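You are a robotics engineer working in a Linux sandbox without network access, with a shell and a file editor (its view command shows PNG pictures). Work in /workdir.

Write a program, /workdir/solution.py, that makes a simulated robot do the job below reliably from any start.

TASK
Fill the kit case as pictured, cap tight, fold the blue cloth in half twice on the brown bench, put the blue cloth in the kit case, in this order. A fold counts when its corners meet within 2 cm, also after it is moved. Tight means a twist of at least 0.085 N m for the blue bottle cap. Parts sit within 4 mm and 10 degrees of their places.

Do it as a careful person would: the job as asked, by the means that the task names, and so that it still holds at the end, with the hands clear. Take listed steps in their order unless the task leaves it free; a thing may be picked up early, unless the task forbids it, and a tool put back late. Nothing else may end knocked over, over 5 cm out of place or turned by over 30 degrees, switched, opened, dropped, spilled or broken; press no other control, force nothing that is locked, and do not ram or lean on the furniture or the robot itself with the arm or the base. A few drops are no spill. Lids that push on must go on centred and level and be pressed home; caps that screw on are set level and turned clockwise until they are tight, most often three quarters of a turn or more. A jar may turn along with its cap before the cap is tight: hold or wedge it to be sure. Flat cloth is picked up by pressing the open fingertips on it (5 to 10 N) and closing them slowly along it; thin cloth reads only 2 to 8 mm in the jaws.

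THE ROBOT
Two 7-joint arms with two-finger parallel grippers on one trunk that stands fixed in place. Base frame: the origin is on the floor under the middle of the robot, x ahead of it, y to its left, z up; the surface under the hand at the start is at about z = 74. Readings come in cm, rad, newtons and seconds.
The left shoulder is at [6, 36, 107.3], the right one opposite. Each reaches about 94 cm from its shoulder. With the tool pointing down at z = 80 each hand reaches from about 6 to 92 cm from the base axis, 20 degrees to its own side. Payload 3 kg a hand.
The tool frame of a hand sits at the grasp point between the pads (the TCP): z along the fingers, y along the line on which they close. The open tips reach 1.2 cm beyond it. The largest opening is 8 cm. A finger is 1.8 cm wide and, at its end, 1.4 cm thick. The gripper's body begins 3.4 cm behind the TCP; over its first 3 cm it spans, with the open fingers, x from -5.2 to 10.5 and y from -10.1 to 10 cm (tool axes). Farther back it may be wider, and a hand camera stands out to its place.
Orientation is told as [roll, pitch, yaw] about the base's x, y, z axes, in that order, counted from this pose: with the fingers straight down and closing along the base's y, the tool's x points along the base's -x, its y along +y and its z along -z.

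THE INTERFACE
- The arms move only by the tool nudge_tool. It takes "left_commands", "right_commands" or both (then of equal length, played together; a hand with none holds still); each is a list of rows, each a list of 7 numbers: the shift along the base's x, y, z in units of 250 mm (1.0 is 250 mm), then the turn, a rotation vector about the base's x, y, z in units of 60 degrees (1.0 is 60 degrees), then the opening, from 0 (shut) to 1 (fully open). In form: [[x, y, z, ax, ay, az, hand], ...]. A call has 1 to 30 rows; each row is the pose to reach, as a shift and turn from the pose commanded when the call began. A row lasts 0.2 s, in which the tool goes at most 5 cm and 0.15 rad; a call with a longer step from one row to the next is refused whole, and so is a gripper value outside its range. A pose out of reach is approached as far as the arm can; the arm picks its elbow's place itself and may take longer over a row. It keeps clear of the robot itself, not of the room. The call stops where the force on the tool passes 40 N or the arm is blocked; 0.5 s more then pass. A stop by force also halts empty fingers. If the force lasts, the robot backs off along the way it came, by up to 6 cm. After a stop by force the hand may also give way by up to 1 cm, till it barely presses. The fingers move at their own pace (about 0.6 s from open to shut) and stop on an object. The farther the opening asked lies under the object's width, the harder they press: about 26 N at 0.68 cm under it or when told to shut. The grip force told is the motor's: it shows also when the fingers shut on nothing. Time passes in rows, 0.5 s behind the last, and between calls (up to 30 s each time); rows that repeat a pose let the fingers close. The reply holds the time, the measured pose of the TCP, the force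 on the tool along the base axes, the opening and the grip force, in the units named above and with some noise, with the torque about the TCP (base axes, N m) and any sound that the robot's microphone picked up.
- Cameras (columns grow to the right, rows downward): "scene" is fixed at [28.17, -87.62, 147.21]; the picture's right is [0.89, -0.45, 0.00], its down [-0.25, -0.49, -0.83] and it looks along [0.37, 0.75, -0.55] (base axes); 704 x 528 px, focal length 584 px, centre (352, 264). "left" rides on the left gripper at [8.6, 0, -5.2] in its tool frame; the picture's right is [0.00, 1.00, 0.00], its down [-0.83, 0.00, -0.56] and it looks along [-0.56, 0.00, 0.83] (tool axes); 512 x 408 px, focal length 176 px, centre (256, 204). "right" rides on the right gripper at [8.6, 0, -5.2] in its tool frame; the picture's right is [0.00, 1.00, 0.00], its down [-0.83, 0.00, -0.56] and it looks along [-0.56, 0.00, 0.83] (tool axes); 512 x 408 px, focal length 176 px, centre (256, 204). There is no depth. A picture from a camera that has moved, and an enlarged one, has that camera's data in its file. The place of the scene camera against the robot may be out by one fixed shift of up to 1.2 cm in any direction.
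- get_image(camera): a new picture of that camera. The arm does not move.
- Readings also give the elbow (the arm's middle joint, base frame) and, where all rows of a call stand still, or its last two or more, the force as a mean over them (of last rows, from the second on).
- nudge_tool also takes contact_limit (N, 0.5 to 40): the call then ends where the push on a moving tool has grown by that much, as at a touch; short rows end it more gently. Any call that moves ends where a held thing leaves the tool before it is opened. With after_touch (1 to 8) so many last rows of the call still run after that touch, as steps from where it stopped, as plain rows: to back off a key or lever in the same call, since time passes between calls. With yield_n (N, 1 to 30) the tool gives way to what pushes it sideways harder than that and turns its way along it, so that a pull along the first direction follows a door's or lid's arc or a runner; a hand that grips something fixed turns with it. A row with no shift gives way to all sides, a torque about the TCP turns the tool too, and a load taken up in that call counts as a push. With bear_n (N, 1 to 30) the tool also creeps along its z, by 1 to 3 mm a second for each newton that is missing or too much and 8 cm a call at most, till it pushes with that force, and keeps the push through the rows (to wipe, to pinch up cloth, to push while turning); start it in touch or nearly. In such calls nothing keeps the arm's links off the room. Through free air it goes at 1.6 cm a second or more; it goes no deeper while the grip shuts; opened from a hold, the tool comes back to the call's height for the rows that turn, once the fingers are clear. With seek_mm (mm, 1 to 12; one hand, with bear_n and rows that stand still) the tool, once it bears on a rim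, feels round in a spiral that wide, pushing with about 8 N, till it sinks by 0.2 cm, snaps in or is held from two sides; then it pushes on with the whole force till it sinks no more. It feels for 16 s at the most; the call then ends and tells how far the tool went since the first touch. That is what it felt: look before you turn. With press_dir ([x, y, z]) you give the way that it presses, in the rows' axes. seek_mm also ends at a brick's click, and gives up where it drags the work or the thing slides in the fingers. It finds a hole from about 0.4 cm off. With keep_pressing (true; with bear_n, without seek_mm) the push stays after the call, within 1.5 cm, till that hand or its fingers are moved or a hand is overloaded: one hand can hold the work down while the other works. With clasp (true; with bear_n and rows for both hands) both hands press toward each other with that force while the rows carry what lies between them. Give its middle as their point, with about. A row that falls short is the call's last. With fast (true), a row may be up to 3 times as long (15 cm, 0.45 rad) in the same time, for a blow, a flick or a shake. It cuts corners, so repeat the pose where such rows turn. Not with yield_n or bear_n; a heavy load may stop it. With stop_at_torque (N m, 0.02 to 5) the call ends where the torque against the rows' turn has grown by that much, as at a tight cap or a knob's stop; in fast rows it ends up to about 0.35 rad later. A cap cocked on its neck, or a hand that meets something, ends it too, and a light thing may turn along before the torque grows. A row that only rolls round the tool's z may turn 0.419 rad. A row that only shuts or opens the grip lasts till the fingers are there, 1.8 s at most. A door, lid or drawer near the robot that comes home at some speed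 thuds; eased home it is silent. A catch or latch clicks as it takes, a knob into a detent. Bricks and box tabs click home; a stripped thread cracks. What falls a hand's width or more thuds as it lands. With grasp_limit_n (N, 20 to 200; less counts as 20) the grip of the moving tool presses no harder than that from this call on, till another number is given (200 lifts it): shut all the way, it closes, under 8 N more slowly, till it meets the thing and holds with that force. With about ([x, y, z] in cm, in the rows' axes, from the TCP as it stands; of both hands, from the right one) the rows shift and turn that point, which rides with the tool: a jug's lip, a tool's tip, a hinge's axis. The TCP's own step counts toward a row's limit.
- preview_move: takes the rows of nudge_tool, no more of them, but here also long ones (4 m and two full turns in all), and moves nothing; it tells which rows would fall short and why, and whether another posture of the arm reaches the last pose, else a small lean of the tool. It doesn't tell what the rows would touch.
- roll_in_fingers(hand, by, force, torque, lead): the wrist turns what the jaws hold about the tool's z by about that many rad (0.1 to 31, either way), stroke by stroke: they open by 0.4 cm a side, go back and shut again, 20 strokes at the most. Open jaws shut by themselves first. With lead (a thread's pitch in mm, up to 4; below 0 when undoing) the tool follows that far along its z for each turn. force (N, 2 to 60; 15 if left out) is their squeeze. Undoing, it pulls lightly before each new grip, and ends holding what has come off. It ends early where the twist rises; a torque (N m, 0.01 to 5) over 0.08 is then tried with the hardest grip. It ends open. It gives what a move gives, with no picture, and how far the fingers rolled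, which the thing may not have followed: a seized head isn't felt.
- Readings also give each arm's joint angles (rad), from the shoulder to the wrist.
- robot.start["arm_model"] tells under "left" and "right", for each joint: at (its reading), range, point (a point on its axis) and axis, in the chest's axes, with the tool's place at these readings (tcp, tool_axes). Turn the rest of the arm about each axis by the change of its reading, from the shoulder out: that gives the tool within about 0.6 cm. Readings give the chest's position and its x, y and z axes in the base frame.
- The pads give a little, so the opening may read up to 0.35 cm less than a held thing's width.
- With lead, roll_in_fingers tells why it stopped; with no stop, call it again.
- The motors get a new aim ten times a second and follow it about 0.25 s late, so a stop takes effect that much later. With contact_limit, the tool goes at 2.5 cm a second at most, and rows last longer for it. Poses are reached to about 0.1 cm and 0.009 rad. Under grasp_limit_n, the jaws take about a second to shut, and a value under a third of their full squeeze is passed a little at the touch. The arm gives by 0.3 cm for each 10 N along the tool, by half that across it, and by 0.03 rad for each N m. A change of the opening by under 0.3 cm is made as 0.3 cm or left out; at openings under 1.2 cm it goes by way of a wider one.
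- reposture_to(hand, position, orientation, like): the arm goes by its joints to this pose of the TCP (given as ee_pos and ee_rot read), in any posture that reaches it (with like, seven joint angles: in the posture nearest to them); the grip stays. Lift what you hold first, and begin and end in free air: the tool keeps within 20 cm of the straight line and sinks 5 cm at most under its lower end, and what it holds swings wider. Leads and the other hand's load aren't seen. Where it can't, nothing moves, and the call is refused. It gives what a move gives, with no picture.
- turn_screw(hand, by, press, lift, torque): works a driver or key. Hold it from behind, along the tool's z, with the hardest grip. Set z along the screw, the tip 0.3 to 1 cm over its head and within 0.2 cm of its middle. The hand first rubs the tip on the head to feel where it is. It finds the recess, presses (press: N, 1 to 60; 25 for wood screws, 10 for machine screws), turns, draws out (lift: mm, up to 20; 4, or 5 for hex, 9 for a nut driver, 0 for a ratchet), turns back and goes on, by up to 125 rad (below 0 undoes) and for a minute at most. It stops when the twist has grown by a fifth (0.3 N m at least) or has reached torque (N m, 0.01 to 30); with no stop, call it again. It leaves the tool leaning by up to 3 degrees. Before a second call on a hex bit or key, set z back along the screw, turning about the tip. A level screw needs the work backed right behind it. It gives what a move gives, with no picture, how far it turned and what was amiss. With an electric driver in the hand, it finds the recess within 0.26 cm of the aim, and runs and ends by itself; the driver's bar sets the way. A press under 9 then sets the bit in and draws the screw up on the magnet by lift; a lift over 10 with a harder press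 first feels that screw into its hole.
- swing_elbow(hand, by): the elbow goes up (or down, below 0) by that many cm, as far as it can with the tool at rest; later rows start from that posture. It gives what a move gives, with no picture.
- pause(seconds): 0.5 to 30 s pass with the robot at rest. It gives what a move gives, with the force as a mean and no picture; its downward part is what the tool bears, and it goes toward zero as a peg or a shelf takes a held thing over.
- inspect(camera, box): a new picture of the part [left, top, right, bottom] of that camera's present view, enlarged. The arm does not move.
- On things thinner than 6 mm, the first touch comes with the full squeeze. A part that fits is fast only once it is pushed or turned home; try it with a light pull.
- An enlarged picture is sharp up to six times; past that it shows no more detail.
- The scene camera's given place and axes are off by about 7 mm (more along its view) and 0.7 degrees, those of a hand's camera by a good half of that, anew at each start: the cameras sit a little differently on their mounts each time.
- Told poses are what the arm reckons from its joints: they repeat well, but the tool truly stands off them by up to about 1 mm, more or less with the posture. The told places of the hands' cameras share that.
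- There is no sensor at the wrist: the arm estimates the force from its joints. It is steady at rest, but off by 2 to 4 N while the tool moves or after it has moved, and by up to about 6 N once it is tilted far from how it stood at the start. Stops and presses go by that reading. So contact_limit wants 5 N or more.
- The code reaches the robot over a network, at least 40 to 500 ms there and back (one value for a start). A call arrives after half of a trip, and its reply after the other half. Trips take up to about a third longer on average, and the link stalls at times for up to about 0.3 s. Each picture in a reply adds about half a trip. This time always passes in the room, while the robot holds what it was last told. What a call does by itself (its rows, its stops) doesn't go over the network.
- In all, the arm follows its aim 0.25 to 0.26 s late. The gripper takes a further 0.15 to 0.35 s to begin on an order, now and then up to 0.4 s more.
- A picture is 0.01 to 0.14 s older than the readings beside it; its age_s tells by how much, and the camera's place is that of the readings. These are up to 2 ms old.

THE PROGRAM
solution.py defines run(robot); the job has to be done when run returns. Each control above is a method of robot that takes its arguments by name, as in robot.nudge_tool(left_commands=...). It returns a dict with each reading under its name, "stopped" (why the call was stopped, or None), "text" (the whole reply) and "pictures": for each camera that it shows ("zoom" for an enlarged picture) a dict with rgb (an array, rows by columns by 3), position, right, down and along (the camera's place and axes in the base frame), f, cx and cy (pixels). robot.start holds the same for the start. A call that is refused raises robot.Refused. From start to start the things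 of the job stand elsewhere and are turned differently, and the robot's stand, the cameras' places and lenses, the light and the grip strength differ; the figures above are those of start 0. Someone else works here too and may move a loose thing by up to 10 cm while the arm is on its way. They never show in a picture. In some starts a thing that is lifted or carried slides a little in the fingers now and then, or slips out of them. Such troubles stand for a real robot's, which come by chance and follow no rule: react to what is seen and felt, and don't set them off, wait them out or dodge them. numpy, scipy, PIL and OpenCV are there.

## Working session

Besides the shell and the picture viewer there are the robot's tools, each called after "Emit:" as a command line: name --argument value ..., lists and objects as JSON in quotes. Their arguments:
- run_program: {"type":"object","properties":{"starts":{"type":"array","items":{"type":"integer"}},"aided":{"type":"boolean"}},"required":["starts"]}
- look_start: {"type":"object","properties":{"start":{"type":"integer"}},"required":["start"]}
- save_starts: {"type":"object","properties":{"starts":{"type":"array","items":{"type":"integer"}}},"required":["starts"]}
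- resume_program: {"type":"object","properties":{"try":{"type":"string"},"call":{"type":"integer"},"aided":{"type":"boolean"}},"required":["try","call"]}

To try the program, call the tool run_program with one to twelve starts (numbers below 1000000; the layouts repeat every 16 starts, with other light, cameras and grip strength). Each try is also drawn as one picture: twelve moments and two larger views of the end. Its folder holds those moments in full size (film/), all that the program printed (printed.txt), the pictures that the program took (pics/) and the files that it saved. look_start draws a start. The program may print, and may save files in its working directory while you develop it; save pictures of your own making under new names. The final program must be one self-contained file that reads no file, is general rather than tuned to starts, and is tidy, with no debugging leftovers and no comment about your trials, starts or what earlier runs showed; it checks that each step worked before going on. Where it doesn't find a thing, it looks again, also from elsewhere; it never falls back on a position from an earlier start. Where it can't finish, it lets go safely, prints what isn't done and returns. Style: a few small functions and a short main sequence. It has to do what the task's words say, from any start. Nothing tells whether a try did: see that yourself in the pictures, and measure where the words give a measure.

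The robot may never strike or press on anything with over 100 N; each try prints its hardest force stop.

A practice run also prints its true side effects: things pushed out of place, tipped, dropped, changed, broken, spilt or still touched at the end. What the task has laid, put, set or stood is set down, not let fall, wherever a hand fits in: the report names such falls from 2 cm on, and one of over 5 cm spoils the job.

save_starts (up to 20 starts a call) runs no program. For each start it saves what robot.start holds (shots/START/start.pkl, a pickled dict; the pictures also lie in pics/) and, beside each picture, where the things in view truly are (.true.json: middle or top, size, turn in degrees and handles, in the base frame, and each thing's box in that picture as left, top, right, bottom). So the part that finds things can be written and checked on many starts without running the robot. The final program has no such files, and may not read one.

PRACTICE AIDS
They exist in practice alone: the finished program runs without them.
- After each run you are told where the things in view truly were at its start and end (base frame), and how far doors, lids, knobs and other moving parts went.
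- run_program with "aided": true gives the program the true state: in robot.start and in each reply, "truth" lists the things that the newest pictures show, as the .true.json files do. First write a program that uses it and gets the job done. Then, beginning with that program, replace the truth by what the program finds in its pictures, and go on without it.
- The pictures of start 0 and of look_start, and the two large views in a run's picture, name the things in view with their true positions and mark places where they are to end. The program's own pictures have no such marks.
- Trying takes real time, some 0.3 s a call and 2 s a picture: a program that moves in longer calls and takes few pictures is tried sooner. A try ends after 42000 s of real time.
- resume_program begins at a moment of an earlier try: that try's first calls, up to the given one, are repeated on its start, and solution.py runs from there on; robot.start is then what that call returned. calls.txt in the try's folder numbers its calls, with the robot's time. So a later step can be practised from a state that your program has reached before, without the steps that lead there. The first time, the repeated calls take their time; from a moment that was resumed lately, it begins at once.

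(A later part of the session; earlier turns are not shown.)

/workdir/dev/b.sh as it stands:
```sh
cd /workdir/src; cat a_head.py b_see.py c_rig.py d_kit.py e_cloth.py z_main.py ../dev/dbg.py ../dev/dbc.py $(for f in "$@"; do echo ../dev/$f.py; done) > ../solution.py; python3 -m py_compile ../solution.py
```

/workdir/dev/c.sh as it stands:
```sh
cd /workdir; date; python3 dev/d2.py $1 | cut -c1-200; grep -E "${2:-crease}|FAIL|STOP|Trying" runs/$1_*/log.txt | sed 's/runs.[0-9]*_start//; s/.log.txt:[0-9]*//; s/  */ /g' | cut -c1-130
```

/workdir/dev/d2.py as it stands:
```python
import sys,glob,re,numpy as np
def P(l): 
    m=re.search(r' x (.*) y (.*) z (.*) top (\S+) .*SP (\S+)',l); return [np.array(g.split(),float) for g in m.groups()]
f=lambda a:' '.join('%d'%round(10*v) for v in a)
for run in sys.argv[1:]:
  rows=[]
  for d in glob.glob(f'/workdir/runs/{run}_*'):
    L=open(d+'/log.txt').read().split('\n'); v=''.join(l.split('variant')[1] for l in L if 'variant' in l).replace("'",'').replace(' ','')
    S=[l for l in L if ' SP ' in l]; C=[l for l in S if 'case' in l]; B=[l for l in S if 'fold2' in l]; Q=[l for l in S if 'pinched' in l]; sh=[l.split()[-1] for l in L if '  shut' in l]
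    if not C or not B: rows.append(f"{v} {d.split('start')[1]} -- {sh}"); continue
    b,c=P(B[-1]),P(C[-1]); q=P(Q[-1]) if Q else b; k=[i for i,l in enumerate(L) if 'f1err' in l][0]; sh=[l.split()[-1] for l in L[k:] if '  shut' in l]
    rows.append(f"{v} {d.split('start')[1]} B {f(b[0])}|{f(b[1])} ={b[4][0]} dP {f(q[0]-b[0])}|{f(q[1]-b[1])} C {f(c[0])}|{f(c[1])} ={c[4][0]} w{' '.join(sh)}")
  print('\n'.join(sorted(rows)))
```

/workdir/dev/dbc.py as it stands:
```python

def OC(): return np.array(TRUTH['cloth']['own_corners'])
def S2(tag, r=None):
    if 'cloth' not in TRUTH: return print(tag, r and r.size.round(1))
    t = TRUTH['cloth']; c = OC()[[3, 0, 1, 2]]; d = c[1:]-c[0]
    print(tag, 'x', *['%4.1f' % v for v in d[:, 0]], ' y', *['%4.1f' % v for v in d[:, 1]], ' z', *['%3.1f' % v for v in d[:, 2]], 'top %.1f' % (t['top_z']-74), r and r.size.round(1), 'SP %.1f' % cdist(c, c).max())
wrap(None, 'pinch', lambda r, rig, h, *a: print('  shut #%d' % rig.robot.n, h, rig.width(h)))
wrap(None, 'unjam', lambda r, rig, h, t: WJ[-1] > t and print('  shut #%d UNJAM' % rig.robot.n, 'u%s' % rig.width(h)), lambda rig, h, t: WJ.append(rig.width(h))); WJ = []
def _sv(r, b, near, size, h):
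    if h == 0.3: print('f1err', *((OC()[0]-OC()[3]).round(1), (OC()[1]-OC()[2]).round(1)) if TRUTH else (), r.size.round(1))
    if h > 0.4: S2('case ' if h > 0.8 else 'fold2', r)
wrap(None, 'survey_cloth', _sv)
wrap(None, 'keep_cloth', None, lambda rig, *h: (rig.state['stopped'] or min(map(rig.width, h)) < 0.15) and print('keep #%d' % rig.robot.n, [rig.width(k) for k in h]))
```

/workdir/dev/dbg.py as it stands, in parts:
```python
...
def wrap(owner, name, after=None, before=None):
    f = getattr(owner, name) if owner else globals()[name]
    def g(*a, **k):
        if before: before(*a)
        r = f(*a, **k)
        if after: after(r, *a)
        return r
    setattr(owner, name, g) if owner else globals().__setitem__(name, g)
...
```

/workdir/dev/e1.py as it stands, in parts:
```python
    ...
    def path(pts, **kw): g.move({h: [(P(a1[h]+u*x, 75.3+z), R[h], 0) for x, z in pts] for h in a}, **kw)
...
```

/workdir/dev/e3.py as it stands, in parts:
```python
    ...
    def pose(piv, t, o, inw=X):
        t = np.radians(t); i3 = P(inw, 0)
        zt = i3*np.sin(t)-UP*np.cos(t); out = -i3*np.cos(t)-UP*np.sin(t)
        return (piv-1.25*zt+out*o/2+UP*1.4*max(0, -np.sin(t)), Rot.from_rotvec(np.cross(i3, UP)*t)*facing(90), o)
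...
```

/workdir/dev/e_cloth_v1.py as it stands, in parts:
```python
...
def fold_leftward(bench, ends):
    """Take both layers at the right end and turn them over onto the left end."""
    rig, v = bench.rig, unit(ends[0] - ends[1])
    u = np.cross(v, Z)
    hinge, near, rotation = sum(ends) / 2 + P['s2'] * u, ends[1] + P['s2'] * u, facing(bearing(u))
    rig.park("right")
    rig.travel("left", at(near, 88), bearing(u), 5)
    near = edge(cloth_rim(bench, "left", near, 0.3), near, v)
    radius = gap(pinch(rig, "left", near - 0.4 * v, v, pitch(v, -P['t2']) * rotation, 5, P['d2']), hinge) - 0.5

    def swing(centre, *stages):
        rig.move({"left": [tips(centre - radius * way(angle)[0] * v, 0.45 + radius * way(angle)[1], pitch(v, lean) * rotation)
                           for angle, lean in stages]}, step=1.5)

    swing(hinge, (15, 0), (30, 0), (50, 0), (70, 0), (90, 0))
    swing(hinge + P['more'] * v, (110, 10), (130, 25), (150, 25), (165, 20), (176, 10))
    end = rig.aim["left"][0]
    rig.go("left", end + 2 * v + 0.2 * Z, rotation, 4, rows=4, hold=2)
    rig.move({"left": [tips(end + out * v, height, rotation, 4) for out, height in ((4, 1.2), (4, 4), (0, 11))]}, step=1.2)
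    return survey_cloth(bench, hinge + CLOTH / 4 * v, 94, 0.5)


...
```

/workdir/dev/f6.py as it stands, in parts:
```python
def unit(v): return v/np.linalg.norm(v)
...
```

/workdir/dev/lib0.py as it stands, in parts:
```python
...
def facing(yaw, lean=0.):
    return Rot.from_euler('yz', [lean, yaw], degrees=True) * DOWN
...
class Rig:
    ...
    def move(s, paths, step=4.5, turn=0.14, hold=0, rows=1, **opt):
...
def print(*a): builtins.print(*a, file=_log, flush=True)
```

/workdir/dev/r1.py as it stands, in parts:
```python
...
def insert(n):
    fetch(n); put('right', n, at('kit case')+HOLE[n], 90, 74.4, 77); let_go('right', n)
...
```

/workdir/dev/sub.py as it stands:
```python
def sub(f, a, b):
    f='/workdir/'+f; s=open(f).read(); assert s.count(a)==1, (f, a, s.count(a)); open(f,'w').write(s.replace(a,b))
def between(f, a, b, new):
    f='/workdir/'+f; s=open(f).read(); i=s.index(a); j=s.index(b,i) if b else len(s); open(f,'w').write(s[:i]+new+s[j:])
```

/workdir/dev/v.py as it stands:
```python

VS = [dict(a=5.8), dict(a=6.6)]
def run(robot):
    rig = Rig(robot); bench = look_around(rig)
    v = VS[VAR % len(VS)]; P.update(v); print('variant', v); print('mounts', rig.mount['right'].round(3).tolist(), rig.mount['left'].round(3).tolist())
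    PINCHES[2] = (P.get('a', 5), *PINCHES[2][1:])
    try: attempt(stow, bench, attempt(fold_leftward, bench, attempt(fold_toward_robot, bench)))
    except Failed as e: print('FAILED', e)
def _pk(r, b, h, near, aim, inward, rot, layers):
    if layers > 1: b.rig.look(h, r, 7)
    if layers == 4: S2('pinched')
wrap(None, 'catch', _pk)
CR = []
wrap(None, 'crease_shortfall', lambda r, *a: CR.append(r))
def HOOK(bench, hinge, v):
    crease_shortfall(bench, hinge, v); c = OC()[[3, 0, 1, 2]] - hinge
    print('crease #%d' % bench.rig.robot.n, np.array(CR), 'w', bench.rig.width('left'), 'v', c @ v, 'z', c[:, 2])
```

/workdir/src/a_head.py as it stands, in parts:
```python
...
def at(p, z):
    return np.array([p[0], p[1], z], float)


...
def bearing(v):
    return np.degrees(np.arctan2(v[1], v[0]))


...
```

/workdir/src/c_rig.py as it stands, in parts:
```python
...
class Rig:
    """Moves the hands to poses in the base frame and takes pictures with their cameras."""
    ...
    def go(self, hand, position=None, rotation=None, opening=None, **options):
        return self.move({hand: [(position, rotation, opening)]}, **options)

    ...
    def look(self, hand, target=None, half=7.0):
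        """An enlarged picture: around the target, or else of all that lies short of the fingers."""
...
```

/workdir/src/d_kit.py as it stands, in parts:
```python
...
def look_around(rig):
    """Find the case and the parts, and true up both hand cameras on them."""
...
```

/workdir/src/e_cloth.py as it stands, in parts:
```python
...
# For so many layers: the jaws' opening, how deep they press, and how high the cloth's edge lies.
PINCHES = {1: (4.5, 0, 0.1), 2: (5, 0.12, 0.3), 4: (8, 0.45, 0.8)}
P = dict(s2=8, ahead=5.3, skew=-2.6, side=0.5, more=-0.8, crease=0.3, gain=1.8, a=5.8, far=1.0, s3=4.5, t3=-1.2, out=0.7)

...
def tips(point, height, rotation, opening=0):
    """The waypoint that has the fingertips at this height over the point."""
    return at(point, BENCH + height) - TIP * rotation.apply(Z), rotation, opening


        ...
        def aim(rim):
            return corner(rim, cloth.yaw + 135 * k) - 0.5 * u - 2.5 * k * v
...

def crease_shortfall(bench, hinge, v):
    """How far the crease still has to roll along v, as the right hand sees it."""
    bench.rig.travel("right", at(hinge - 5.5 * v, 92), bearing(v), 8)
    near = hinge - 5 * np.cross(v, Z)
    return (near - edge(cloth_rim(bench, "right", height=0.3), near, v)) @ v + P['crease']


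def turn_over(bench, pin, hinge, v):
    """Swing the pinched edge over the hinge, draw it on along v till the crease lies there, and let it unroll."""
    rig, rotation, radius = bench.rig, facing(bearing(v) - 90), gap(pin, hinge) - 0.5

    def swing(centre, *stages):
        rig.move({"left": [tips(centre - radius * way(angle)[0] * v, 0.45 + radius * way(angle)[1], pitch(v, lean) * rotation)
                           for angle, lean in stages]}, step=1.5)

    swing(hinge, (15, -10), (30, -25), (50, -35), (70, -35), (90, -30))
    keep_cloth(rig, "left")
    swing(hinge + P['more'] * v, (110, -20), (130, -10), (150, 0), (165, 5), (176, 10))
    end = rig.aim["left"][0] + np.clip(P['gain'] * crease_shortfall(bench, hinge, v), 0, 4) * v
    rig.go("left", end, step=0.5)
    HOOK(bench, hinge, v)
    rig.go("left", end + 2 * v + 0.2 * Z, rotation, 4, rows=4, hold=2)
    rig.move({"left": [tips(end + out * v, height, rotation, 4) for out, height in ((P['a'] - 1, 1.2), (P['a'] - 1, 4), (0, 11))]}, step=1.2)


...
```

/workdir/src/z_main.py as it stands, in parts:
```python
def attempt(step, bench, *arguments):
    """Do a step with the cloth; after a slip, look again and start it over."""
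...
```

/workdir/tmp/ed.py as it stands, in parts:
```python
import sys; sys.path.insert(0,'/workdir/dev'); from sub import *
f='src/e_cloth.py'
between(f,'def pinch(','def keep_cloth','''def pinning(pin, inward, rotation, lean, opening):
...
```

```bash
cd /workdir; python3 - <<'E'
import sys; sys.path.insert(0,'dev')
from sub import *
f='src/e_cloth.py'
between(f,'def crease_shortfall','def turn_over','')
sub(f,"""    end = rig.aim["left"][0] + np.clip(P['gain'] * crease_shortfall(bench, hinge, v), 0, 4) * v
    rig.go("left", end, step=0.5)
    HOOK(bench, hinge, v)
""","""    end = rig.aim["left"][0]
""")
sub(f,"((P['a'] - 1, 1.2), (P['a'] - 1, 4), (0, 11))","((4, 1.2), (4, 4), (0, 11))")
sub(f,"Swing the pinched edge over the hinge, draw it on along v till the crease lies there, and let it unroll.","Swing the pinched edge over the hinge, along v, and let it unroll.")
between(f,"P = dict(","\n","P = dict(s2=8, ahead=5.3, skew=-2.6, side=0.5, more=0.7, far=1.0, s3=4.5, t3=-0.7, out=0.5)")
sub(f,"(8, 0.45, 0.8)","(8, 0.35, 0.8)")
open('dev/v.py','w').write('''
VS = [dict(side=0.0, skew=-3.3), dict(side=0.3, skew=-2.9)]
def run(robot):
    rig = Rig(robot); bench = look_around(rig)
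    v = VS[VAR % len(VS)]; P.update(v); print('variant', v); print('mounts', rig.mount['right'].round(3).tolist(), rig.mount['left'].round(3).tolist())
    try: attempt(stow, bench, attempt(fold_leftward, bench, attempt(fold_toward_robot, bench)))
    except Failed as e: print('FAILED', e)
def _pk(r, b, h, near, aim, inward, rot, layers):
    if layers > 1: b.rig.look(h, r, 7)
    if layers == 4: S2('pinched')
wrap(None, 'catch', _pk)
''')
E
sh dev/b.sh v
```

```text
(no output)
```

Emit:
run_program --starts '[64,67,68,74,76,77,80,83,84,90,92,93]' --aided true

```text
start 64: the program ran to its end; ended at 224 s after 106 calls; force stops 0; side effects: none; picture: runs/133_start64/film.png
truly, at the start (base frame, cm): silver dip bottle middle [71.6, 45.4, 77.6], turned 162.0 degrees; red polish pot middle [42.6, 40.7, 76.1], turned 57.0 degrees; round brush middle [70.7, 36.8, 79.2], turned 89.0 degrees; blue bottle cap middle [42.3, 31.1, 74.8], turned 29.0 degrees; white pot lid middle [52.6, 33.1, 74.5], turned 79.0 degrees; blue cloth middle [51.8, 6.5, 74.0], its own corners [[35.5, 21.6, 74.1], [36.8, -8.7, 74.1], [67.1, -8.0, 74.1], [65.9, 22.2, 74.1]], 100% lying open; brown bench top [64.0, 8.0, 74.0], turned -90.0 degrees; kit case top [46.0, -22.0, 74.4], turned -90.0 degrees; kit case middle [49.0, -22.0, 75.5], turned -90.0 degrees; care kit leaflet middle [84.4, -3.9, 87.3], turned -85.0 degrees; brush block middle [70.7, 36.8, 75.2], turned -91.0 degrees
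truly, at the end (base frame, cm): silver dip bottle middle [71.6, 45.4, 77.6], turned 162.0 degrees; red polish pot middle [42.6, 40.7, 76.1], turned 57.0 degrees; round brush middle [70.7, 36.8, 79.2], turned 89.0 degrees; blue bottle cap middle [42.3, 31.1, 74.8], turned 29.0 degrees; white pot lid middle [52.6, 33.1, 74.5], turned 79.0 degrees; blue cloth middle [45.2, -21.6, 75.1], its own corners [[36.5, -17.8, 74.5], [35.9, -16.7, 74.7], [35.7, -18.2, 74.8], [37.8, -17.0, 74.5]], 26% lying open; brown bench top [64.0, 8.0, 74.0], turned -90.0 degrees; kit case top [46.0, -22.0, 74.4], turned -90.0 degrees; kit case middle [49.0, -22.0, 75.5], turned -90.0 degrees; care kit leaflet middle [84.4, -3.9, 87.3], turned -85.0 degrees; brush block middle [70.7, 36.8, 75.2], turned -91.0 degrees

start 67: the program ran to its end; ended at 266 s after 127 calls; force stops 0; side effects: none; picture: runs/133_start67/film.png
truly, at the start (base frame, cm): silver dip bottle middle [39.7, 26.0, 77.6], turned 147.0 degrees; red polish pot middle [69.7, 16.2, 76.2], turned 85.0 degrees; round brush middle [51.9, 34.2, 79.2], turned 119.0 degrees; blue bottle cap middle [64.9, 40.7, 74.8], turned 70.0 degrees; white pot lid middle [40.7, 39.1, 74.5], turned 68.0 degrees; blue cloth middle [57.2, 5.3, 74.0], its own corners [[40.7, 20.2, 74.1], [42.4, -10.1, 74.1], [72.7, -9.0, 74.1], [71.1, 21.2, 74.1]], 100% lying open; brown bench top [64.0, 3.0, 74.0], turned -90.0 degrees; kit case top [46.0, -27.0, 74.4], turned -90.0 degrees; brush block middle [51.9, 34.2, 75.2], turned -61.0 degrees; kit case middle [49.0, -27.0, 75.5], turned -90.0 degrees; care kit leaflet middle [83.7, -9.0, 87.3], turned -94.0 degrees
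truly, at the end (base frame, cm): silver dip bottle middle [39.7, 26.0, 77.6], turned 147.0 degrees; red polish pot middle [63.4, 15.0, 76.1], turned 83.0 degrees; round brush middle [51.9, 34.2, 79.2], turned 119.0 degrees; blue bottle cap middle [64.9, 40.7, 74.8], turned 70.0 degrees; white pot lid middle [40.7, 39.1, 74.5], turned 68.0 degrees; blue cloth middle [45.2, -27.0, 75.1], its own corners [[37.5, -20.3, 74.5], [37.6, -20.2, 75.5], [38.0, -21.9, 75.3], [38.4, -20.3, 74.5]], 23% lying open; brown bench top [64.0, 3.0, 74.0], turned -90.0 degrees; kit case top [46.0, -27.0, 74.4], turned -90.0 degrees; kit case middle [49.0, -27.0, 75.5], turned -90.0 degrees; brush block middle [51.9, 34.2, 75.2], turned -61.0 degrees; care kit leaflet middle [83.7, -9.0, 87.3], turned -94.0 degrees

start 68: the program ran to its end; ended at 232 s after 102 calls; force stops 0; side effects: none; picture: runs/133_start68/film.png
truly, at the start (base frame, cm): silver dip bottle middle [42.5, 38.1, 77.6], turned -62.0 degrees; red polish pot middle [51.6, 26.2, 76.1], turned -141.0 degrees; round brush middle [58.8, 34.0, 79.2], turned 97.0 degrees; blue bottle cap middle [57.8, 26.9, 74.8], turned -94.0 degrees; white pot lid middle [41.2, 30.7, 74.5], turned 141.0 degrees; blue cloth middle [49.1, 2.2, 74.0], its own corners [[33.4, 17.9, 74.1], [33.5, -12.4, 74.1], [63.8, -12.9, 74.1], [63.8, 17.4, 74.1]], 100% lying open; brown bench top [64.0, 3.0, 74.0], turned -90.0 degrees; kit case top [46.0, -27.0, 74.4], turned -90.0 degrees; brush block middle [58.8, 34.0, 75.2], turned -83.0 degrees; kit case middle [49.0, -27.0, 75.5], turned -90.0 degrees
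truly, at the end (base frame, cm): silver dip bottle middle [42.5, 38.1, 77.6], turned -62.0 degrees; red polish pot middle [51.6, 26.2, 76.1], turned -141.0 degrees; round brush middle [58.8, 34.0, 79.2], turned 97.0 degrees; blue bottle cap middle [57.8, 26.9, 74.8], turned -94.0 degrees; white pot lid middle [41.2, 30.7, 74.5], turned 141.0 degrees; blue cloth middle [45.5, -26.7, 75.2], its own corners [[37.5, -20.9, 74.6], [38.4, -20.7, 75.0], [37.8, -21.6, 74.9], [37.5, -20.8, 74.5]], 24% lying open; brown bench top [64.0, 3.0, 74.0], turned -90.0 degrees; kit case top [46.0, -27.0, 74.4], turned -90.0 degrees; kit case middle [49.0, -27.0, 75.5], turned -90.0 degrees; brush block middle [58.8, 34.0, 75.2], turned -83.0 degrees

start 74: the program ran to its end; ended at 253 s after 111 calls; force stops 0; side effects: none; picture: runs/133_start74/film.png
truly, at the start (base frame, cm): silver dip bottle middle [39.0, 36.7, 77.6], turned -144.0 degrees; red polish pot middle [48.9, 32.5, 76.1], turned -74.0 degrees; round brush middle [51.5, 39.3, 79.2], turned 96.0 degrees; blue bottle cap middle [42.9, 53.5, 74.8], turned 52.0 degrees; white pot lid middle [35.7, 28.6, 74.5], turned -115.0 degrees; blue cloth middle [53.0, 6.7, 74.0], its own corners [[36.9, 22.0, 74.1], [37.7, -8.2, 74.1], [68.1, -8.0, 74.1], [67.3, 22.2, 74.1]], 100% lying open; brown bench top [64.0, 8.0, 74.0], turned -90.0 degrees; kit case top [46.0, -22.0, 74.4], turned -90.0 degrees; brush block middle [51.5, 39.3, 75.2], turned -84.0 degrees; care kit leaflet middle [82.1, 19.5, 87.3], turned -103.0 degrees; kit case middle [49.0, -22.0, 75.5], turned -90.0 degrees
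truly, at the end (base frame, cm): silver dip bottle middle [39.0, 36.7, 77.6], turned -144.0 degrees; red polish pot middle [48.9, 32.5, 76.1], turned -74.0 degrees; round brush middle [51.5, 39.3, 79.2], turned 96.0 degrees; blue bottle cap middle [42.9, 53.5, 74.8], turned 52.0 degrees; white pot lid middle [35.7, 28.6, 74.5], turned -115.0 degrees; blue cloth middle [45.8, -22.0, 75.2], its own corners [[38.0, -15.5, 74.6], [39.0, -15.5, 75.2], [38.4, -16.7, 75.2], [37.6, -15.6, 74.5]], 25% lying open; brown bench top [64.0, 8.0, 74.0], turned -90.0 degrees; kit case top [46.0, -22.0, 74.4], turned -90.0 degrees; kit case middle [49.0, -22.0, 75.5], turned -90.0 degrees; brush block middle [51.5, 39.3, 75.2], turned -84.0 degrees

start 76: the program ran to its end; ended at 232 s after 104 calls; force stops 0; side effects: none; picture: runs/133_start76/film.png
truly, at the start (base frame, cm): silver dip bottle middle [64.6, 27.9, 77.6], turned -18.0 degrees; red polish pot middle [48.7, 21.5, 76.1], turned 161.0 degrees; round brush middle [70.7, 20.5, 79.2], turned 67.0 degrees; blue bottle cap middle [58.5, 32.6, 74.8], turned -101.0 degrees; white pot lid middle [44.9, 28.4, 74.5], turned -148.0 degrees; blue cloth middle [49.7, -7.0, 74.0], its own corners [[31.3, 5.4, 74.1], [37.2, -24.3, 74.1], [67.1, -18.9, 74.1], [61.2, 10.8, 74.1]], 100% lying open; brown bench top [64.0, -7.0, 74.0], turned -90.0 degrees; kit case top [46.0, -37.0, 74.4], turned -90.0 degrees; care kit leaflet middle [84.4, -12.3, 87.3], turned -87.0 degrees; brush block middle [70.7, 20.5, 75.2], turned -113.0 degrees; kit case middle [49.0, -37.0, 75.5], turned -90.0 degrees
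truly, at the end (base frame, cm): silver dip bottle middle [64.6, 27.9, 77.6], turned -18.0 degrees; red polish pot middle [48.7, 21.5, 76.1], turned 161.0 degrees; round brush middle [70.7, 20.5, 79.2], turned 67.0 degrees; blue bottle cap middle [58.5, 32.6, 74.8], turned -101.0 degrees; white pot lid middle [44.9, 28.4, 74.5], turned -148.0 degrees; blue cloth middle [45.8, -37.1, 75.3], its own corners [[38.0, -31.0, 74.6], [39.1, -30.9, 75.3], [38.5, -32.1, 75.1], [38.2, -30.8, 74.6]], 23% lying open; brown bench top [64.0, -7.0, 74.0], turned -90.0 degrees; kit case top [46.0, -37.0, 74.4], turned -90.0 degrees; kit case middle [49.0, -37.0, 75.5], turned -90.0 degrees; care kit leaflet middle [84.4, -12.3, 87.3], turned -87.0 degrees

start 77: the program ran to its end; ended at 220 s after 103 calls; force stops 0; side effects: none; picture: runs/133_start77/film.png
truly, at the start (base frame, cm): silver dip bottle middle [49.0, 33.4, 77.6], turned 43.0 degrees; red polish pot middle [53.9, 23.8, 76.1], turned -135.0 degrees; round brush middle [63.9, 19.2, 79.2], turned 95.0 degrees; blue bottle cap middle [47.2, 21.2, 74.8], turned 39.0 degrees; white pot lid middle [64.5, 34.8, 74.5], turned 169.0 degrees; blue cloth middle [57.0, -3.2, 74.0], its own corners [[39.2, 10.2, 74.1], [43.6, -19.8, 74.1], [73.7, -16.0, 74.1], [69.4, 13.9, 74.1]], 100% lying open; brown bench top [69.0, -2.0, 74.0], turned -90.0 degrees; kit case top [51.0, -32.0, 74.4], turned -90.0 degrees; kit case middle [54.0, -32.0, 75.5], turned -90.0 degrees; brush block middle [63.9, 19.2, 75.2], turned -85.0 degrees
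truly, at the end (base frame, cm): silver dip bottle middle [49.0, 33.4, 77.6], turned 43.0 degrees; red polish pot middle [53.9, 23.8, 76.1], turned -135.0 degrees; round brush middle [63.9, 19.2, 79.2], turned 95.0 degrees; blue bottle cap middle [47.2, 21.2, 74.8], turned 39.0 degrees; white pot lid middle [64.5, 34.8, 74.5], turned 169.0 degrees; blue cloth middle [50.6, -32.3, 75.5], its own corners [[42.8, -26.5, 74.5], [43.8, -25.0, 74.9], [43.5, -26.0, 75.0], [43.3, -26.7, 74.5]], 23% lying open; brown bench top [69.0, -2.0, 74.0], turned -90.0 degrees; kit case top [51.0, -32.0, 74.4], turned -90.0 degrees; kit case middle [54.0, -32.0, 75.5], turned -90.0 degrees

start 80: the program ran to its end; ended at 245 s after 105 calls; force stops 0; side effects: none; picture: runs/133_start80/film.png
truly, at the start (base frame, cm): silver dip bottle middle [71.6, 45.4, 77.6], turned 162.0 degrees; red polish pot middle [42.6, 40.7, 76.1], turned 57.0 degrees; round brush middle [70.7, 36.8, 79.2], turned 89.0 degrees; blue bottle cap middle [42.3, 31.1, 74.8], turned 29.0 degrees; white pot lid middle [52.6, 33.1, 74.5], turned 79.0 degrees; blue cloth middle [51.8, 6.5, 74.0], its own corners [[35.5, 21.6, 74.1], [36.8, -8.7, 74.1], [67.1, -8.0, 74.1], [65.9, 22.2, 74.1]], 100% lying open; brown bench top [64.0, 8.0, 74.0], turned -90.0 degrees; kit case top [46.0, -22.0, 74.4], turned -90.0 degrees; brush block middle [70.7, 36.8, 75.2], turned -91.0 degrees; care kit leaflet middle [84.4, -3.9, 87.3], turned -85.0 degrees; kit case middle [49.0, -22.0, 75.5], turned -90.0 degrees
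truly, at the end (base frame, cm): silver dip bottle middle [71.6, 45.4, 77.6], turned 162.0 degrees; red polish pot middle [42.6, 40.7, 76.1], turned 57.0 degrees; round brush middle [70.7, 36.8, 79.2], turned 89.0 degrees; blue bottle cap middle [42.3, 31.1, 74.8], turned 29.0 degrees; white pot lid middle [52.6, 33.1, 74.5], turned 79.0 degrees; blue cloth middle [45.7, -22.7, 75.4], its own corners [[37.5, -17.8, 74.6], [38.3, -16.1, 74.5], [38.3, -17.1, 75.3], [37.9, -17.8, 74.5]], 24% lying open; brown bench top [64.0, 8.0, 74.0], turned -90.0 degrees; kit case top [46.0, -22.0, 74.4], turned -90.0 degrees; kit case middle [49.0, -22.0, 75.5], turned -90.0 degrees; care kit leaflet middle [84.4, -3.9, 87.3], turned -85.0 degrees; brush block middle [70.7, 36.8, 75.2], turned -91.0 degrees

start 83: the program ran to its end; ended at 236 s after 119 calls; force stops 0; side effects: none; picture: runs/133_start83/film.png
truly, at the start (base frame, cm): silver dip bottle middle [39.7, 26.0, 77.6], turned 147.0 degrees; red polish pot middle [69.7, 16.3, 76.2], turned 85.0 degrees; round brush middle [51.9, 34.3, 79.2], turned 119.0 degrees; blue bottle cap middle [64.9, 40.7, 74.8], turned 70.0 degrees; white pot lid middle [40.7, 39.2, 74.5], turned 68.0 degrees; blue cloth middle [57.2, 5.3, 74.0], its own corners [[40.7, 20.2, 74.1], [42.4, -10.0, 74.1], [72.7, -9.0, 74.1], [71.1, 21.2, 74.1]], 100% lying open; brown bench top [64.0, 3.0, 74.0], turned -90.0 degrees; kit case top [46.0, -27.0, 74.4], turned -90.0 degrees; brush block middle [51.9, 34.3, 75.2], turned -61.0 degrees; care kit leaflet middle [83.7, -9.0, 87.3], turned -94.0 degrees; kit case middle [49.0, -27.0, 75.5], turned -90.0 degrees
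truly, at the end (base frame, cm): silver dip bottle middle [39.7, 26.0, 77.6], turned 147.0 degrees; red polish pot middle [61.7, 14.9, 76.1], turned 85.0 degrees; round brush middle [51.9, 34.3, 79.2], turned 119.0 degrees; blue bottle cap middle [64.9, 40.7, 74.8], turned 70.0 degrees; white pot lid middle [40.7, 39.2, 74.5], turned 68.0 degrees; blue cloth middle [45.7, -27.2, 75.3], its own corners [[38.1, -21.0, 74.8], [38.0, -21.2, 75.3], [37.4, -22.6, 75.2], [38.5, -20.9, 74.7]], 24% lying open; brown bench top [64.0, 3.0, 74.0], turned -90.0 degrees; kit case top [46.0, -27.0, 74.4], turned -90.0 degrees; kit case middle [49.0, -27.0, 75.5], turned -90.0 degrees; brush block middle [51.9, 34.3, 75.2], turned -61.0 degrees; care kit leaflet middle [83.7, -9.0, 87.3], turned -94.0 degrees

start 84: the program ran to its end; ended at 212 s after 102 calls; force stops 0; side effects: none; picture: runs/133_start84/film.png
truly, at the start (base frame, cm): silver dip bottle middle [42.5, 38.1, 77.6], turned -62.0 degrees; red polish pot middle [51.6, 26.2, 76.1], turned -141.0 degrees; round brush middle [58.8, 34.0, 79.2], turned 97.0 degrees; blue bottle cap middle [57.8, 27.0, 74.8], turned -94.0 degrees; white pot lid middle [41.2, 30.8, 74.5], turned 141.0 degrees; blue cloth middle [49.1, 2.2, 74.0], its own corners [[33.4, 17.9, 74.1], [33.5, -12.3, 74.1], [63.8, -12.9, 74.1], [63.8, 17.4, 74.1]], 100% lying open; brown bench top [64.0, 3.0, 74.0], turned -90.0 degrees; kit case top [46.0, -27.0, 74.4], turned -90.0 degrees; brush block middle [58.8, 34.0, 75.2], turned -83.0 degrees; kit case middle [49.0, -27.0, 75.5], turned -90.0 degrees
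truly, at the end (base frame, cm): silver dip bottle middle [42.5, 38.1, 77.6], turned -62.0 degrees; red polish pot middle [51.6, 26.2, 76.1], turned -141.0 degrees; round brush middle [58.8, 34.0, 79.2], turned 97.0 degrees; blue bottle cap middle [57.8, 27.0, 74.8], turned -94.0 degrees; white pot lid middle [41.2, 30.8, 74.5], turned 141.0 degrees; blue cloth middle [45.7, -27.2, 75.2], its own corners [[37.5, -22.0, 74.6], [38.2, -20.3, 75.4], [38.3, -21.6, 75.3], [38.1, -22.0, 74.5]], 25% lying open; brown bench top [64.0, 3.0, 74.0], turned -90.0 degrees; kit case top [46.0, -27.0, 74.4], turned -90.0 degrees; kit case middle [49.0, -27.0, 75.5], turned -90.0 degrees; brush block middle [58.8, 34.0, 75.2], turned -83.0 degrees

start 90: the program ran to its end; ended at 237 s after 111 calls; force stops 0; side effects: none; picture: runs/133_start90/film.png
truly, at the start (base frame, cm): silver dip bottle middle [39.0, 36.8, 77.6], turned -144.0 degrees; red polish pot middle [48.9, 32.5, 76.1], turned -74.0 degrees; round brush middle [51.5, 39.3, 79.2], turned 96.0 degrees; blue bottle cap middle [42.9, 53.5, 74.8], turned 52.0 degrees; white pot lid middle [35.7, 28.7, 74.5], turned -115.0 degrees; blue cloth middle [53.0, 6.7, 74.0], its own corners [[36.9, 22.0, 74.1], [37.7, -8.2, 74.1], [68.1, -8.0, 74.1], [67.3, 22.2, 74.1]], 100% lying open; brown bench top [64.0, 8.0, 74.0], turned -90.0 degrees; kit case top [46.0, -22.0, 74.4], turned -90.0 degrees; brush block middle [51.5, 39.3, 75.2], turned -84.0 degrees; care kit leaflet middle [82.1, 19.6, 87.3], turned -103.0 degrees; kit case middle [49.0, -22.0, 75.5], turned -90.0 degrees
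truly, at the end (base frame, cm): silver dip bottle middle [39.0, 36.8, 77.6], turned -144.0 degrees; red polish pot middle [48.9, 32.5, 76.1], turned -74.0 degrees; round brush middle [51.5, 39.3, 79.2], turned 96.0 degrees; blue bottle cap middle [42.9, 53.5, 74.8], turned 52.0 degrees; white pot lid middle [35.7, 28.7, 74.5], turned -115.0 degrees; blue cloth middle [45.8, -22.7, 75.2], its own corners [[37.8, -17.8, 74.6], [38.0, -16.2, 75.0], [37.9, -16.3, 75.1], [38.1, -17.8, 74.5]], 24% lying open; brown bench top [64.0, 8.0, 74.0], turned -90.0 degrees; kit case top [46.0, -22.0, 74.4], turned -90.0 degrees; kit case middle [49.0, -22.0, 75.5], turned -90.0 degrees; brush block middle [51.5, 39.3, 75.2], turned -84.0 degrees

start 92: the program ran to its end; ended at 223 s after 110 calls; force stops 0; side effects: none; picture: runs/133_start92/film.png
truly, at the start (base frame, cm): silver dip bottle middle [64.6, 27.9, 77.6], turned -18.0 degrees; red polish pot middle [48.7, 21.5, 76.1], turned 161.0 degrees; round brush middle [70.7, 20.5, 79.2], turned 67.0 degrees; blue bottle cap middle [58.5, 32.6, 74.8], turned -101.0 degrees; white pot lid middle [44.9, 28.4, 74.5], turned -148.0 degrees; blue cloth middle [49.7, -7.0, 74.0], its own corners [[31.3, 5.4, 74.1], [37.2, -24.3, 74.1], [67.1, -18.9, 74.1], [61.2, 10.8, 74.1]], 100% lying open; brown bench top [64.0, -7.0, 74.0], turned -90.0 degrees; kit case top [46.0, -37.0, 74.4], turned -90.0 degrees; kit case middle [49.0, -37.0, 75.5], turned -90.0 degrees; care kit leaflet middle [84.4, -12.3, 87.3], turned -87.0 degrees; brush block middle [70.7, 20.5, 75.2], turned -113.0 degrees
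truly, at the end (base frame, cm): silver dip bottle middle [64.6, 27.9, 77.6], turned -18.0 degrees; red polish pot middle [48.7, 21.5, 76.1], turned 161.0 degrees; round brush middle [70.7, 20.5, 79.2], turned 67.0 degrees; blue bottle cap middle [58.5, 32.6, 74.8], turned -101.0 degrees; white pot lid middle [44.9, 28.4, 74.5], turned -148.0 degrees; blue cloth middle [45.7, -36.4, 75.3], its own corners [[38.2, -30.1, 74.5], [38.5, -29.9, 75.1], [38.3, -31.1, 75.3], [38.5, -30.0, 74.5]], 23% lying open; brown bench top [64.0, -7.0, 74.0], turned -90.0 degrees; kit case top [46.0, -37.0, 74.4], turned -90.0 degrees; kit case middle [49.0, -37.0, 75.5], turned -90.0 degrees; care kit leaflet middle [84.4, -12.3, 87.3], turned -87.0 degrees

start 93: the program ran to its end; ended at 251 s after 109 calls; force stops 0; side effects: none; picture: runs/133_start93/film.png
truly, at the start (base frame, cm): silver dip bottle middle [49.0, 33.3, 77.6], turned 43.0 degrees; red polish pot middle [53.9, 23.8, 76.1], turned -135.0 degrees; round brush middle [63.9, 19.2, 79.2], turned 95.0 degrees; blue bottle cap middle [47.2, 21.2, 74.8], turned 39.0 degrees; white pot lid middle [64.6, 34.8, 74.5], turned 169.0 degrees; blue cloth middle [57.0, -3.2, 74.0], its own corners [[39.2, 10.1, 74.1], [43.6, -19.8, 74.1], [73.7, -16.0, 74.1], [69.4, 13.9, 74.1]], 100% lying open; brown bench top [69.0, -2.0, 74.0], turned -90.0 degrees; kit case top [51.0, -32.0, 74.4], turned -90.0 degrees; brush block middle [63.9, 19.2, 75.2], turned -85.0 degrees; kit case middle [54.0, -32.0, 75.5], turned -90.0 degrees
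truly, at the end (base frame, cm): silver dip bottle middle [49.0, 33.3, 77.6], turned 43.0 degrees; red polish pot middle [53.9, 23.8, 76.1], turned -135.0 degrees; round brush middle [63.9, 19.2, 79.2], turned 95.0 degrees; blue bottle cap middle [47.2, 21.2, 74.8], turned 39.0 degrees; white pot lid middle [64.6, 34.8, 74.5], turned 169.0 degrees; blue cloth middle [50.4, -32.2, 75.2], its own corners [[42.7, -26.6, 74.6], [43.2, -25.1, 75.3], [42.7, -26.5, 75.2], [43.1, -26.4, 74.5]], 24% lying open; brown bench top [69.0, -2.0, 74.0], turned -90.0 degrees; kit case top [51.0, -32.0, 74.4], turned -90.0 degrees; kit case middle [54.0, -32.0, 75.5], turned -90.0 degrees
```

```bash
cd /workdir; sh dev/c.sh 133 f1err
```

```text
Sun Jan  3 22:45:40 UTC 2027
{side:0.0,skew:-3.3} 64 B -9 -7 -9|-5 18 12 =2.3 dP -1 -9 -13|0 -5 -18 C -13 -19 -21|-8 3 -12 =2.4 w0.32 0.43
{side:0.0,skew:-3.3} 67 B -11 -12 -4|-1 4 -3 =1.7 dP -2 -2 -5|-1 -1 -10 C -9 -8 -4|0 1 -16 =1.9 w0.42 0.33
{side:0.0,skew:-3.3} 68 B -1 10 -1|-5 2 -9 =1.6 dP 0 0 2|0 1 0 C 0 9 3|-1 1 -8 =1.1 w0.34 0.48
{side:0.0,skew:-3.3} 74 B 0 7 1|-1 2 -7 =1.1 dP 1 0 -1|-1 -1 -5 C 4 14 8|1 1 -11 =1.6 w0.29 0.42
{side:0.0,skew:-3.3} 76 B 2 8 -1|-4 -2 -10 =1.3 dP 0 -1 0|1 1 -2 C -2 9 3|-2 -1 -13 =1.4 w0.46 0.43
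{side:0.0,skew:-3.3} 77 B -2 6 0|-5 13 3 =2.0 dP -2 0 0|3 2 -2 C -5 5 2|2 17 7 =1.8 w0.38 0.38
{side:0.3,skew:-2.9} 80 B -5 -1 1|-1 12 7 =1.4 dP 0 0 -1|0 1 -2 C -4 4 4|0 17 7 =1.9 w0.34 0.4
{side:0.3,skew:-2.9} 83 B -5 -1 -3|-2 2 -1 =1.1 dP -1 0 0|1 1 -7 C -4 -5 -11|-1 -3 -17 =2.1 w0.61 0.37
{side:0.3,skew:-2.9} 84 B -9 -5 -4|-1 12 5 =1.5 dP 0 1 -1|1 2 -2 C -6 1 2|0 17 4 =2.0 w0.4 0.61
{side:0.3,skew:-2.9} 90 B -6 -5 1|0 21 21 =2.2 dP 0 1 -1|0 -2 -4 C -3 -1 -2|0 16 15 =1.7 w0.36 0.47
{side:0.3,skew:-2.9} 92 B -1 -3 0|-1 5 -1 =0.9 dP 0 1 -2|-1 -1 -7 C -3 0 -2|-1 1 -11 =1.4 w0.54 0.35
{side:0.3,skew:-2.9} 93 B -5 -2 -3|-2 22 18 =2.4 dP -1 0 -5|-1 1 -13 C -4 1 -4|-2 13 -1 =1.7 w0.31 0.55
64 f1err [-0.5 -0.6 0. ] [0.7 0. 0.3] [15.6 31. ]
67 f1err [-1.1 -0.4 0. ] [-0.3 0.3 0. ] [15.3 31.4]
68 f1err [ 0.2 -0.6 0.2] [1.6 0.2 0.1] [16.1 31.1]
74 f1err [ 0.2 -0.4 0.1] [1. 0.6 0.2] [16. 30.9]
76 f1err [ 0.5 -0.6 0.2] [1.1 0.5 0.1] [16.1 31.1]
77 f1err [ 0.2 -0.8 0.2] [1.1 0.2 0.2] [15.6 30.9]
80 f1err [-0.2 -0.3 0.1] [0.3 1.1 0.1] [15.8 31.1]
83 f1err [-0.3 -0.2 0.1] [0.8 0.4 0.1] [15.8 30.9]
84 f1err [-0.6 -0.3 0. ] [0.4 0.2 0.1] [15.6 31.1]
90 f1err [-0.5 -0.3 0. ] [0.5 0.4 0.1] [15.8 30.9]
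92 f1err [ 0.2 -0.3 0.2] [0.1 0.7 0.2] [15.5 31.2]
93 f1err [-0.4 -0.5 0.1] [0.6 0.3 0.2] [15.7 31. ]
```

```bash
cd /workdir; cat dev/m.py dev/h0.py dev/vs.py dev/w4.py dev/z.py; sed -n 78,92p runs/133_start90/calls.txt | cut -c1-200; grep -E "shut|mounts" runs/133_start{90,93,64,84}/log.txt
```

```text
MOUNTS = {252: [-0.233, 0.333, -0.195, -0.202, -0.162, -0.268], 246: [-0.36, 0.108, -0.467, 0.027, -0.118, -0.26], 240: [0.13, 0.095, -0.142, -0.083, 0.134, -0.014], 250: [-0.413, -0.371, 0.152, 0.189, 0.584, 0.188], 243: [-0.462, -0.025, 0.0, 0.091, -0.041, 0.061], 248: [0.04, -0.161, 0.106, 0.125, -0.299, -0.03], 12: [0.261, -0.078, 0.565, -0.204, -0.034, 0.5], 7: [-0.128, -0.05, -1.394, -0.287, -0.416, -0.037], 31: [0.139, -0.499, -0.346, 0.232, 0.097, -0.08], 0: [0.42, 0.066, 0.293, -0.022, 0.383, -0.216], 21: [-0.338, 0.06, -0.33, -0.251, -0.287, -0.12], 4: [-0.473, -0.008, -0.612, 0.429, 0.466, 0.378]}

RUN, START = map(int, re.findall(r'(\d+)_start(\d+)', os.getcwd())[-1])
def _resume_init(s, robot):
    s.robot = Spy(robot); s.state = robot.start if 'left_ee_pos' in robot.start else s.robot.pause(seconds=0.5)
    s.aim = {hand: (*s.pose(hand), 8.0) for hand in SIDE}; s.sounds = ""
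    s.mount = {hand: np.zeros(6) for hand in SIDE}; RIG.append(s); s.mount['right'] = np.array(MOUNTS.get(START, np.zeros(6)))
    s.robot.start = {'pictures': {hand: s.robot.get_image(camera=hand)["pictures"][hand] for hand in SIDE}}
    s.grey = {hand: neutral(s.robot.start["pictures"][hand]["rgb"]) for hand in SIDE}
Rig.__init__ = _resume_init

R0 = 130; VS = [dict(depth=0.45, t3=-1.5, strokes=[(H, 1.2, 4, 5.5) for H in (0.55, 0.42, 0.3)]), dict(depth=0.45, t3=-0.7, strokes=[(H, 1.5, 3, 4.5) for H in (0.35, 0.2)])]

def run(robot):
    V = dict(depth=0.2, t3=0.7, n=2, ds=0, span=8, lean=12, rise=0.3, out=0); V.update(VS[(RUN - R0) % len(VS)]); print(START, VS[(RUN - R0) % len(VS)])
    rig = Rig(robot); h = 'right'; span = V['span']
    p, R = rig.pose(h); v = unit(at(R.apply(Y), 0)); u = np.cross(v, Z); taken = facing(bearing(u)); R = pitch(v, V['t3']) * taken
    pin = at(p + (span - 4 - V['out']) * v + V['ds'] * u, BENCH); middle = at(p + 3.8 * v + 3.3 * u, BENCH)
    z0 = touch(rig, h, pin - span / 2 * v, R, span); z = z0 - V['depth']
    st = rig.move({h: [(at(pin - w / 2 * v, z), R, w) for w in np.linspace(span, 0, 2 + int(V['n'] * span))]}, hold=3)
    f = rig.state['right_contact_force']
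    rig.go(h, at(pin, z0 + V['rise']), R, 0, hold=2); ws = [rig.width(h)]
    for k in range(3):
        if rig.width(h) < 0.85: break
        w = rig.width(h) + 0.5
        rig.go(h, None, None, w); rig.go(h, rig.aim[h][0] + 0.4 * Z, None, w); rig.go(h, None, None, 0); ws.append(rig.width(h))
    rig.look(h, at(pin - 2 * u, 75), 9); S2('z %.2f F %.0f w %s' % (z0, f[2], ws))
    home = at(np.array(CASES[START % 16]) - (3, 0), BENCH); end = home + spin(Z, -bearing(u)).apply(pin - middle) - Y
    def over(behind, height, lean, opening=0): return tips(end + behind * Y, height, pitch(Y, lean) * facing(0), opening)
    rig.move({h: [tips(pin, 3, taken), tips(pin + 2.5 * v, 11.5, taken), over(16.5, 11.5, 0)]}, step=1.5)
    L = V['lean']
    rig.move({h: [over(12.5, 6, 0), over(5, 5, 0), over(1, 3, L), over(0, 2.4, L)]}, step=1.2)
    rig.go(h, *over(-3, 2.4, L, 7), rows=4, hold=2)
    rig.go(h, *over(-3, 12, 0, 7), step=1.5)
    rig.look(h, home, 13); S2('case')
    for H, L, dx, dy in V.get('strokes', ()):
        a = OC()[3]; q = at(a + (dx, -dy, 0), BENCH); R = facing(90 * V.get('turn', 0))
        rig.move({h: [tips(q, 5, R, 1), tips(q, 2, R, 1)]}, step=1.5)
        rig.move({h: [tips(q, 0.4 + H, R, 1)]}, step=0.3, hold=2); f = rig.state['right_contact_force']
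        rig.move({h: [tips(q + L * Y, 0.4 + H, R, 1)]}, step=0.2, hold=2); g = rig.state['right_contact_force']
        rig.move({h: [tips(q + L * Y, 2, R, 1), tips(q + L * Y, 8, R, 1)]}, step=1.5)
        rig.look(h, q, 9); S2('\n   %s F %s %s A %s' % ((H, L), f[2], g, (OC()[3] - a)[:2]))
CASES = [(49,-22),(64,-32),(44,-32),(49,-27),(49,-27),(54,-32),(44,-32),(39,-27),(54,-32),(54,-32),(49,-22),(44,-32),(49,-37),(54,-32),(39,-32),(39,-32)]
import sys,glob,cv2,numpy as np
W=int(sys.argv[1]); cols=1600//W; ims=[]
for r in sys.argv[2:]:
    for f in sorted(glob.glob(f'/workdir/runs/{r}_*/pics/*zoom.png'),key=lambda f:int(f.split('/')[-1].split('_')[0])):
        im=cv2.resize(cv2.imread(f),(W,W*4//5),interpolation=cv2.INTER_AREA); cv2.putText(im,r+':'+f.split('/')[-1][:3],(3,14),0,.5,(0,255,255),1); ims.append(im)
cols=min(cols,len(ims))
while len(ims)%cols: ims.append(ims[0]*0)
cv2.imwrite('/workdir/tmp/a.png',np.vstack([np.hstack(ims[i:i+cols]) for i in range(0,len(ims),cols)]))
78 154.7 s nudge_tool
79 157.2 s nudge_tool
80 160.8 s nudge_tool
81 162.0 s nudge_tool
82 162.1 s inspect
83 165.4 s nudge_tool
84 168.5 s nudge_tool
85 170.3 s nudge_tool
86 173.3 s nudge_tool
87 176.9 s nudge_tool
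88 182.3 s nudge_tool
89 182.4 s inspect
90 184.9 s nudge_tool
91 187.1 s nudge_tool
92 192.1 s nudge_tool
runs/133_start90/log.txt:65 mounts [0.193, -0.194, 0.112, 0.074, -0.033, -0.585] [-0.006, -0.006, 0.08, -0.676, 0.331, -0.005]
runs/133_start90/log.txt:89   shut #49 right 0.2
runs/133_start90/log.txt:103   shut #56 left 0.23
runs/133_start90/log.txt:162   shut #81 left 0.36
runs/133_start90/log.txt:217   shut #103 right 0.47
runs/133_start93/log.txt:73 mounts [-0.315, -0.082, 0.604, -0.406, 0.003, 0.606] [0.636, -0.188, 0.001, -0.148, -0.409, 0.113]
runs/133_start93/log.txt:100   shut #49 right 0.23
runs/133_start93/log.txt:117   shut #56 left 0.2
runs/133_start93/log.txt:181   shut #81 left 0.31
runs/133_start93/log.txt:234   shut #102 right 0.55
runs/133_start64/log.txt:55 mounts [0.308, -0.246, -0.324, 0.03, 0.523, -0.65] [0.212, 0.339, -0.47, 0.276, -0.285, 0.066]
runs/133_start64/log.txt:77   shut #43 right 0.22
runs/133_start64/log.txt:92   shut #51 left 0.22
runs/133_start64/log.txt:150   shut #76 left 0.32
runs/133_start64/log.txt:204   shut #98 right 0.43
runs/133_start84/log.txt:51 mounts [0.065, 0.126, 0.944, -0.045, 0.053, -0.246] [0.215, -0.122, -0.128, 0.312, -0.231, 0.45]
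runs/133_start84/log.txt:74   shut #42 right 0.21
runs/133_start84/log.txt:89   shut #49 left 0.24
runs/133_start84/log.txt:143   shut #73 left 0.4
runs/133_start84/log.txt:197   shut #95 right 0.61
```

```bash
cd /workdir; cat > dev/w5.py <<'E'

def run(robot):
    V = dict(lift=0.2, out=4, h=1.2); V.update(VS[(RUN - R0) % len(VS)]); print(START, VS[(RUN - R0) % len(VS)])
    rig = Rig(robot); h = 'left'; end, R = rig.pose(h); rig.aim[h] = (end, R, 0)
    u = unit(at(R.apply(-X), 0)); v = np.cross(Z, u); R = facing(bearing(u))
    def see(tag):
        rig.look(h, at(end - 3 * u + 1.5 * v, 75), 8); S2(tag + ' F %s A %s' % (np.array(rig.state['left_contact_force']), OC()[3][:2]))
    see('held')
    rig.go(h, end + 2 * v + V['lift'] * Z, R, 4, rows=4, hold=2); see('open')
    rig.move({h: [tips(end + V['out'] * v, V['h'], R, 4)]}, step=1.2); see('out ')
    rig.move({h: [tips(end + V['out'] * v, 4, R, 4), tips(end, 11, R, 4)]}, step=1.2); see('up  ')
E
cat > dev/vs.py <<'E'

R0 = 134; VS = [dict()]
E
sh dev/b.sh m h0 vs w5; cat dev/j.sh
```

```text
cd /workdir; for r in $(seq -f %03g $1 $2); do echo "$r $(ls -d runs/${r}_* | sed 's/.*start//') $(cat runs/${r}_*/log.txt | cut -d' ' -f2- | tr '\n' ' ' | sed 's/  */ /g; s/\[ /[/g; s/ \]/]/g; s/shut #[0-9]* [a-z]*/w/g')"; done
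```

Emit:
resume_program --try "133_start90" --call 84 --aided true

```text
start 90: the program ran to its end; ended at 175 s after 9 calls; force stops 0; side effects: none; picture: runs/134_start90/film.png
truly, at the start (base frame, cm): silver dip bottle middle [39.0, 36.8, 77.6], turned -144.0 degrees; red polish pot middle [48.9, 32.5, 76.1], turned -74.0 degrees; round brush middle [51.5, 39.3, 79.2], turned 96.0 degrees; blue bottle cap middle [42.9, 53.5, 74.8], turned 52.0 degrees; white pot lid middle [35.7, 28.7, 74.5], turned -115.0 degrees; blue cloth middle [53.0, 6.7, 74.0], its own corners [[36.9, 22.0, 74.1], [37.7, -8.2, 74.1], [68.1, -8.0, 74.1], [67.3, 22.2, 74.1]], 100% lying open; brown bench top [64.0, 8.0, 74.0], turned -90.0 degrees; kit case top [46.0, -22.0, 74.4], turned -90.0 degrees; brush block middle [51.5, 39.3, 75.2], turned -84.0 degrees; care kit leaflet middle [82.1, 19.6, 87.3], turned -103.0 degrees; kit case middle [49.0, -22.0, 75.5], turned -90.0 degrees
truly, at the end (base frame, cm): silver dip bottle middle [39.0, 36.8, 77.6], turned -144.0 degrees; red polish pot middle [48.9, 32.5, 76.1], turned -74.0 degrees; round brush middle [51.5, 39.3, 79.2], turned 96.0 degrees; blue bottle cap middle [42.9, 53.5, 74.8], turned 52.0 degrees; white pot lid middle [35.7, 28.7, 74.5], turned -115.0 degrees; blue cloth middle [44.8, 16.9, 74.5], its own corners [[37.5, 23.0, 74.1], [37.7, 25.0, 75.1], [38.4, 25.2, 74.8], [38.1, 23.0, 74.1]], 28% lying open; brown bench top [64.0, 8.0, 74.0], turned -90.0 degrees; kit case top [46.0, -22.0, 74.4], turned -90.0 degrees; brush block middle [51.5, 39.3, 75.2], turned -84.0 degrees; care kit leaflet middle [82.1, 19.6, 87.3], turned -103.0 degrees; kit case middle [49.0, -22.0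, 75.5], turned -90.0 degrees
```

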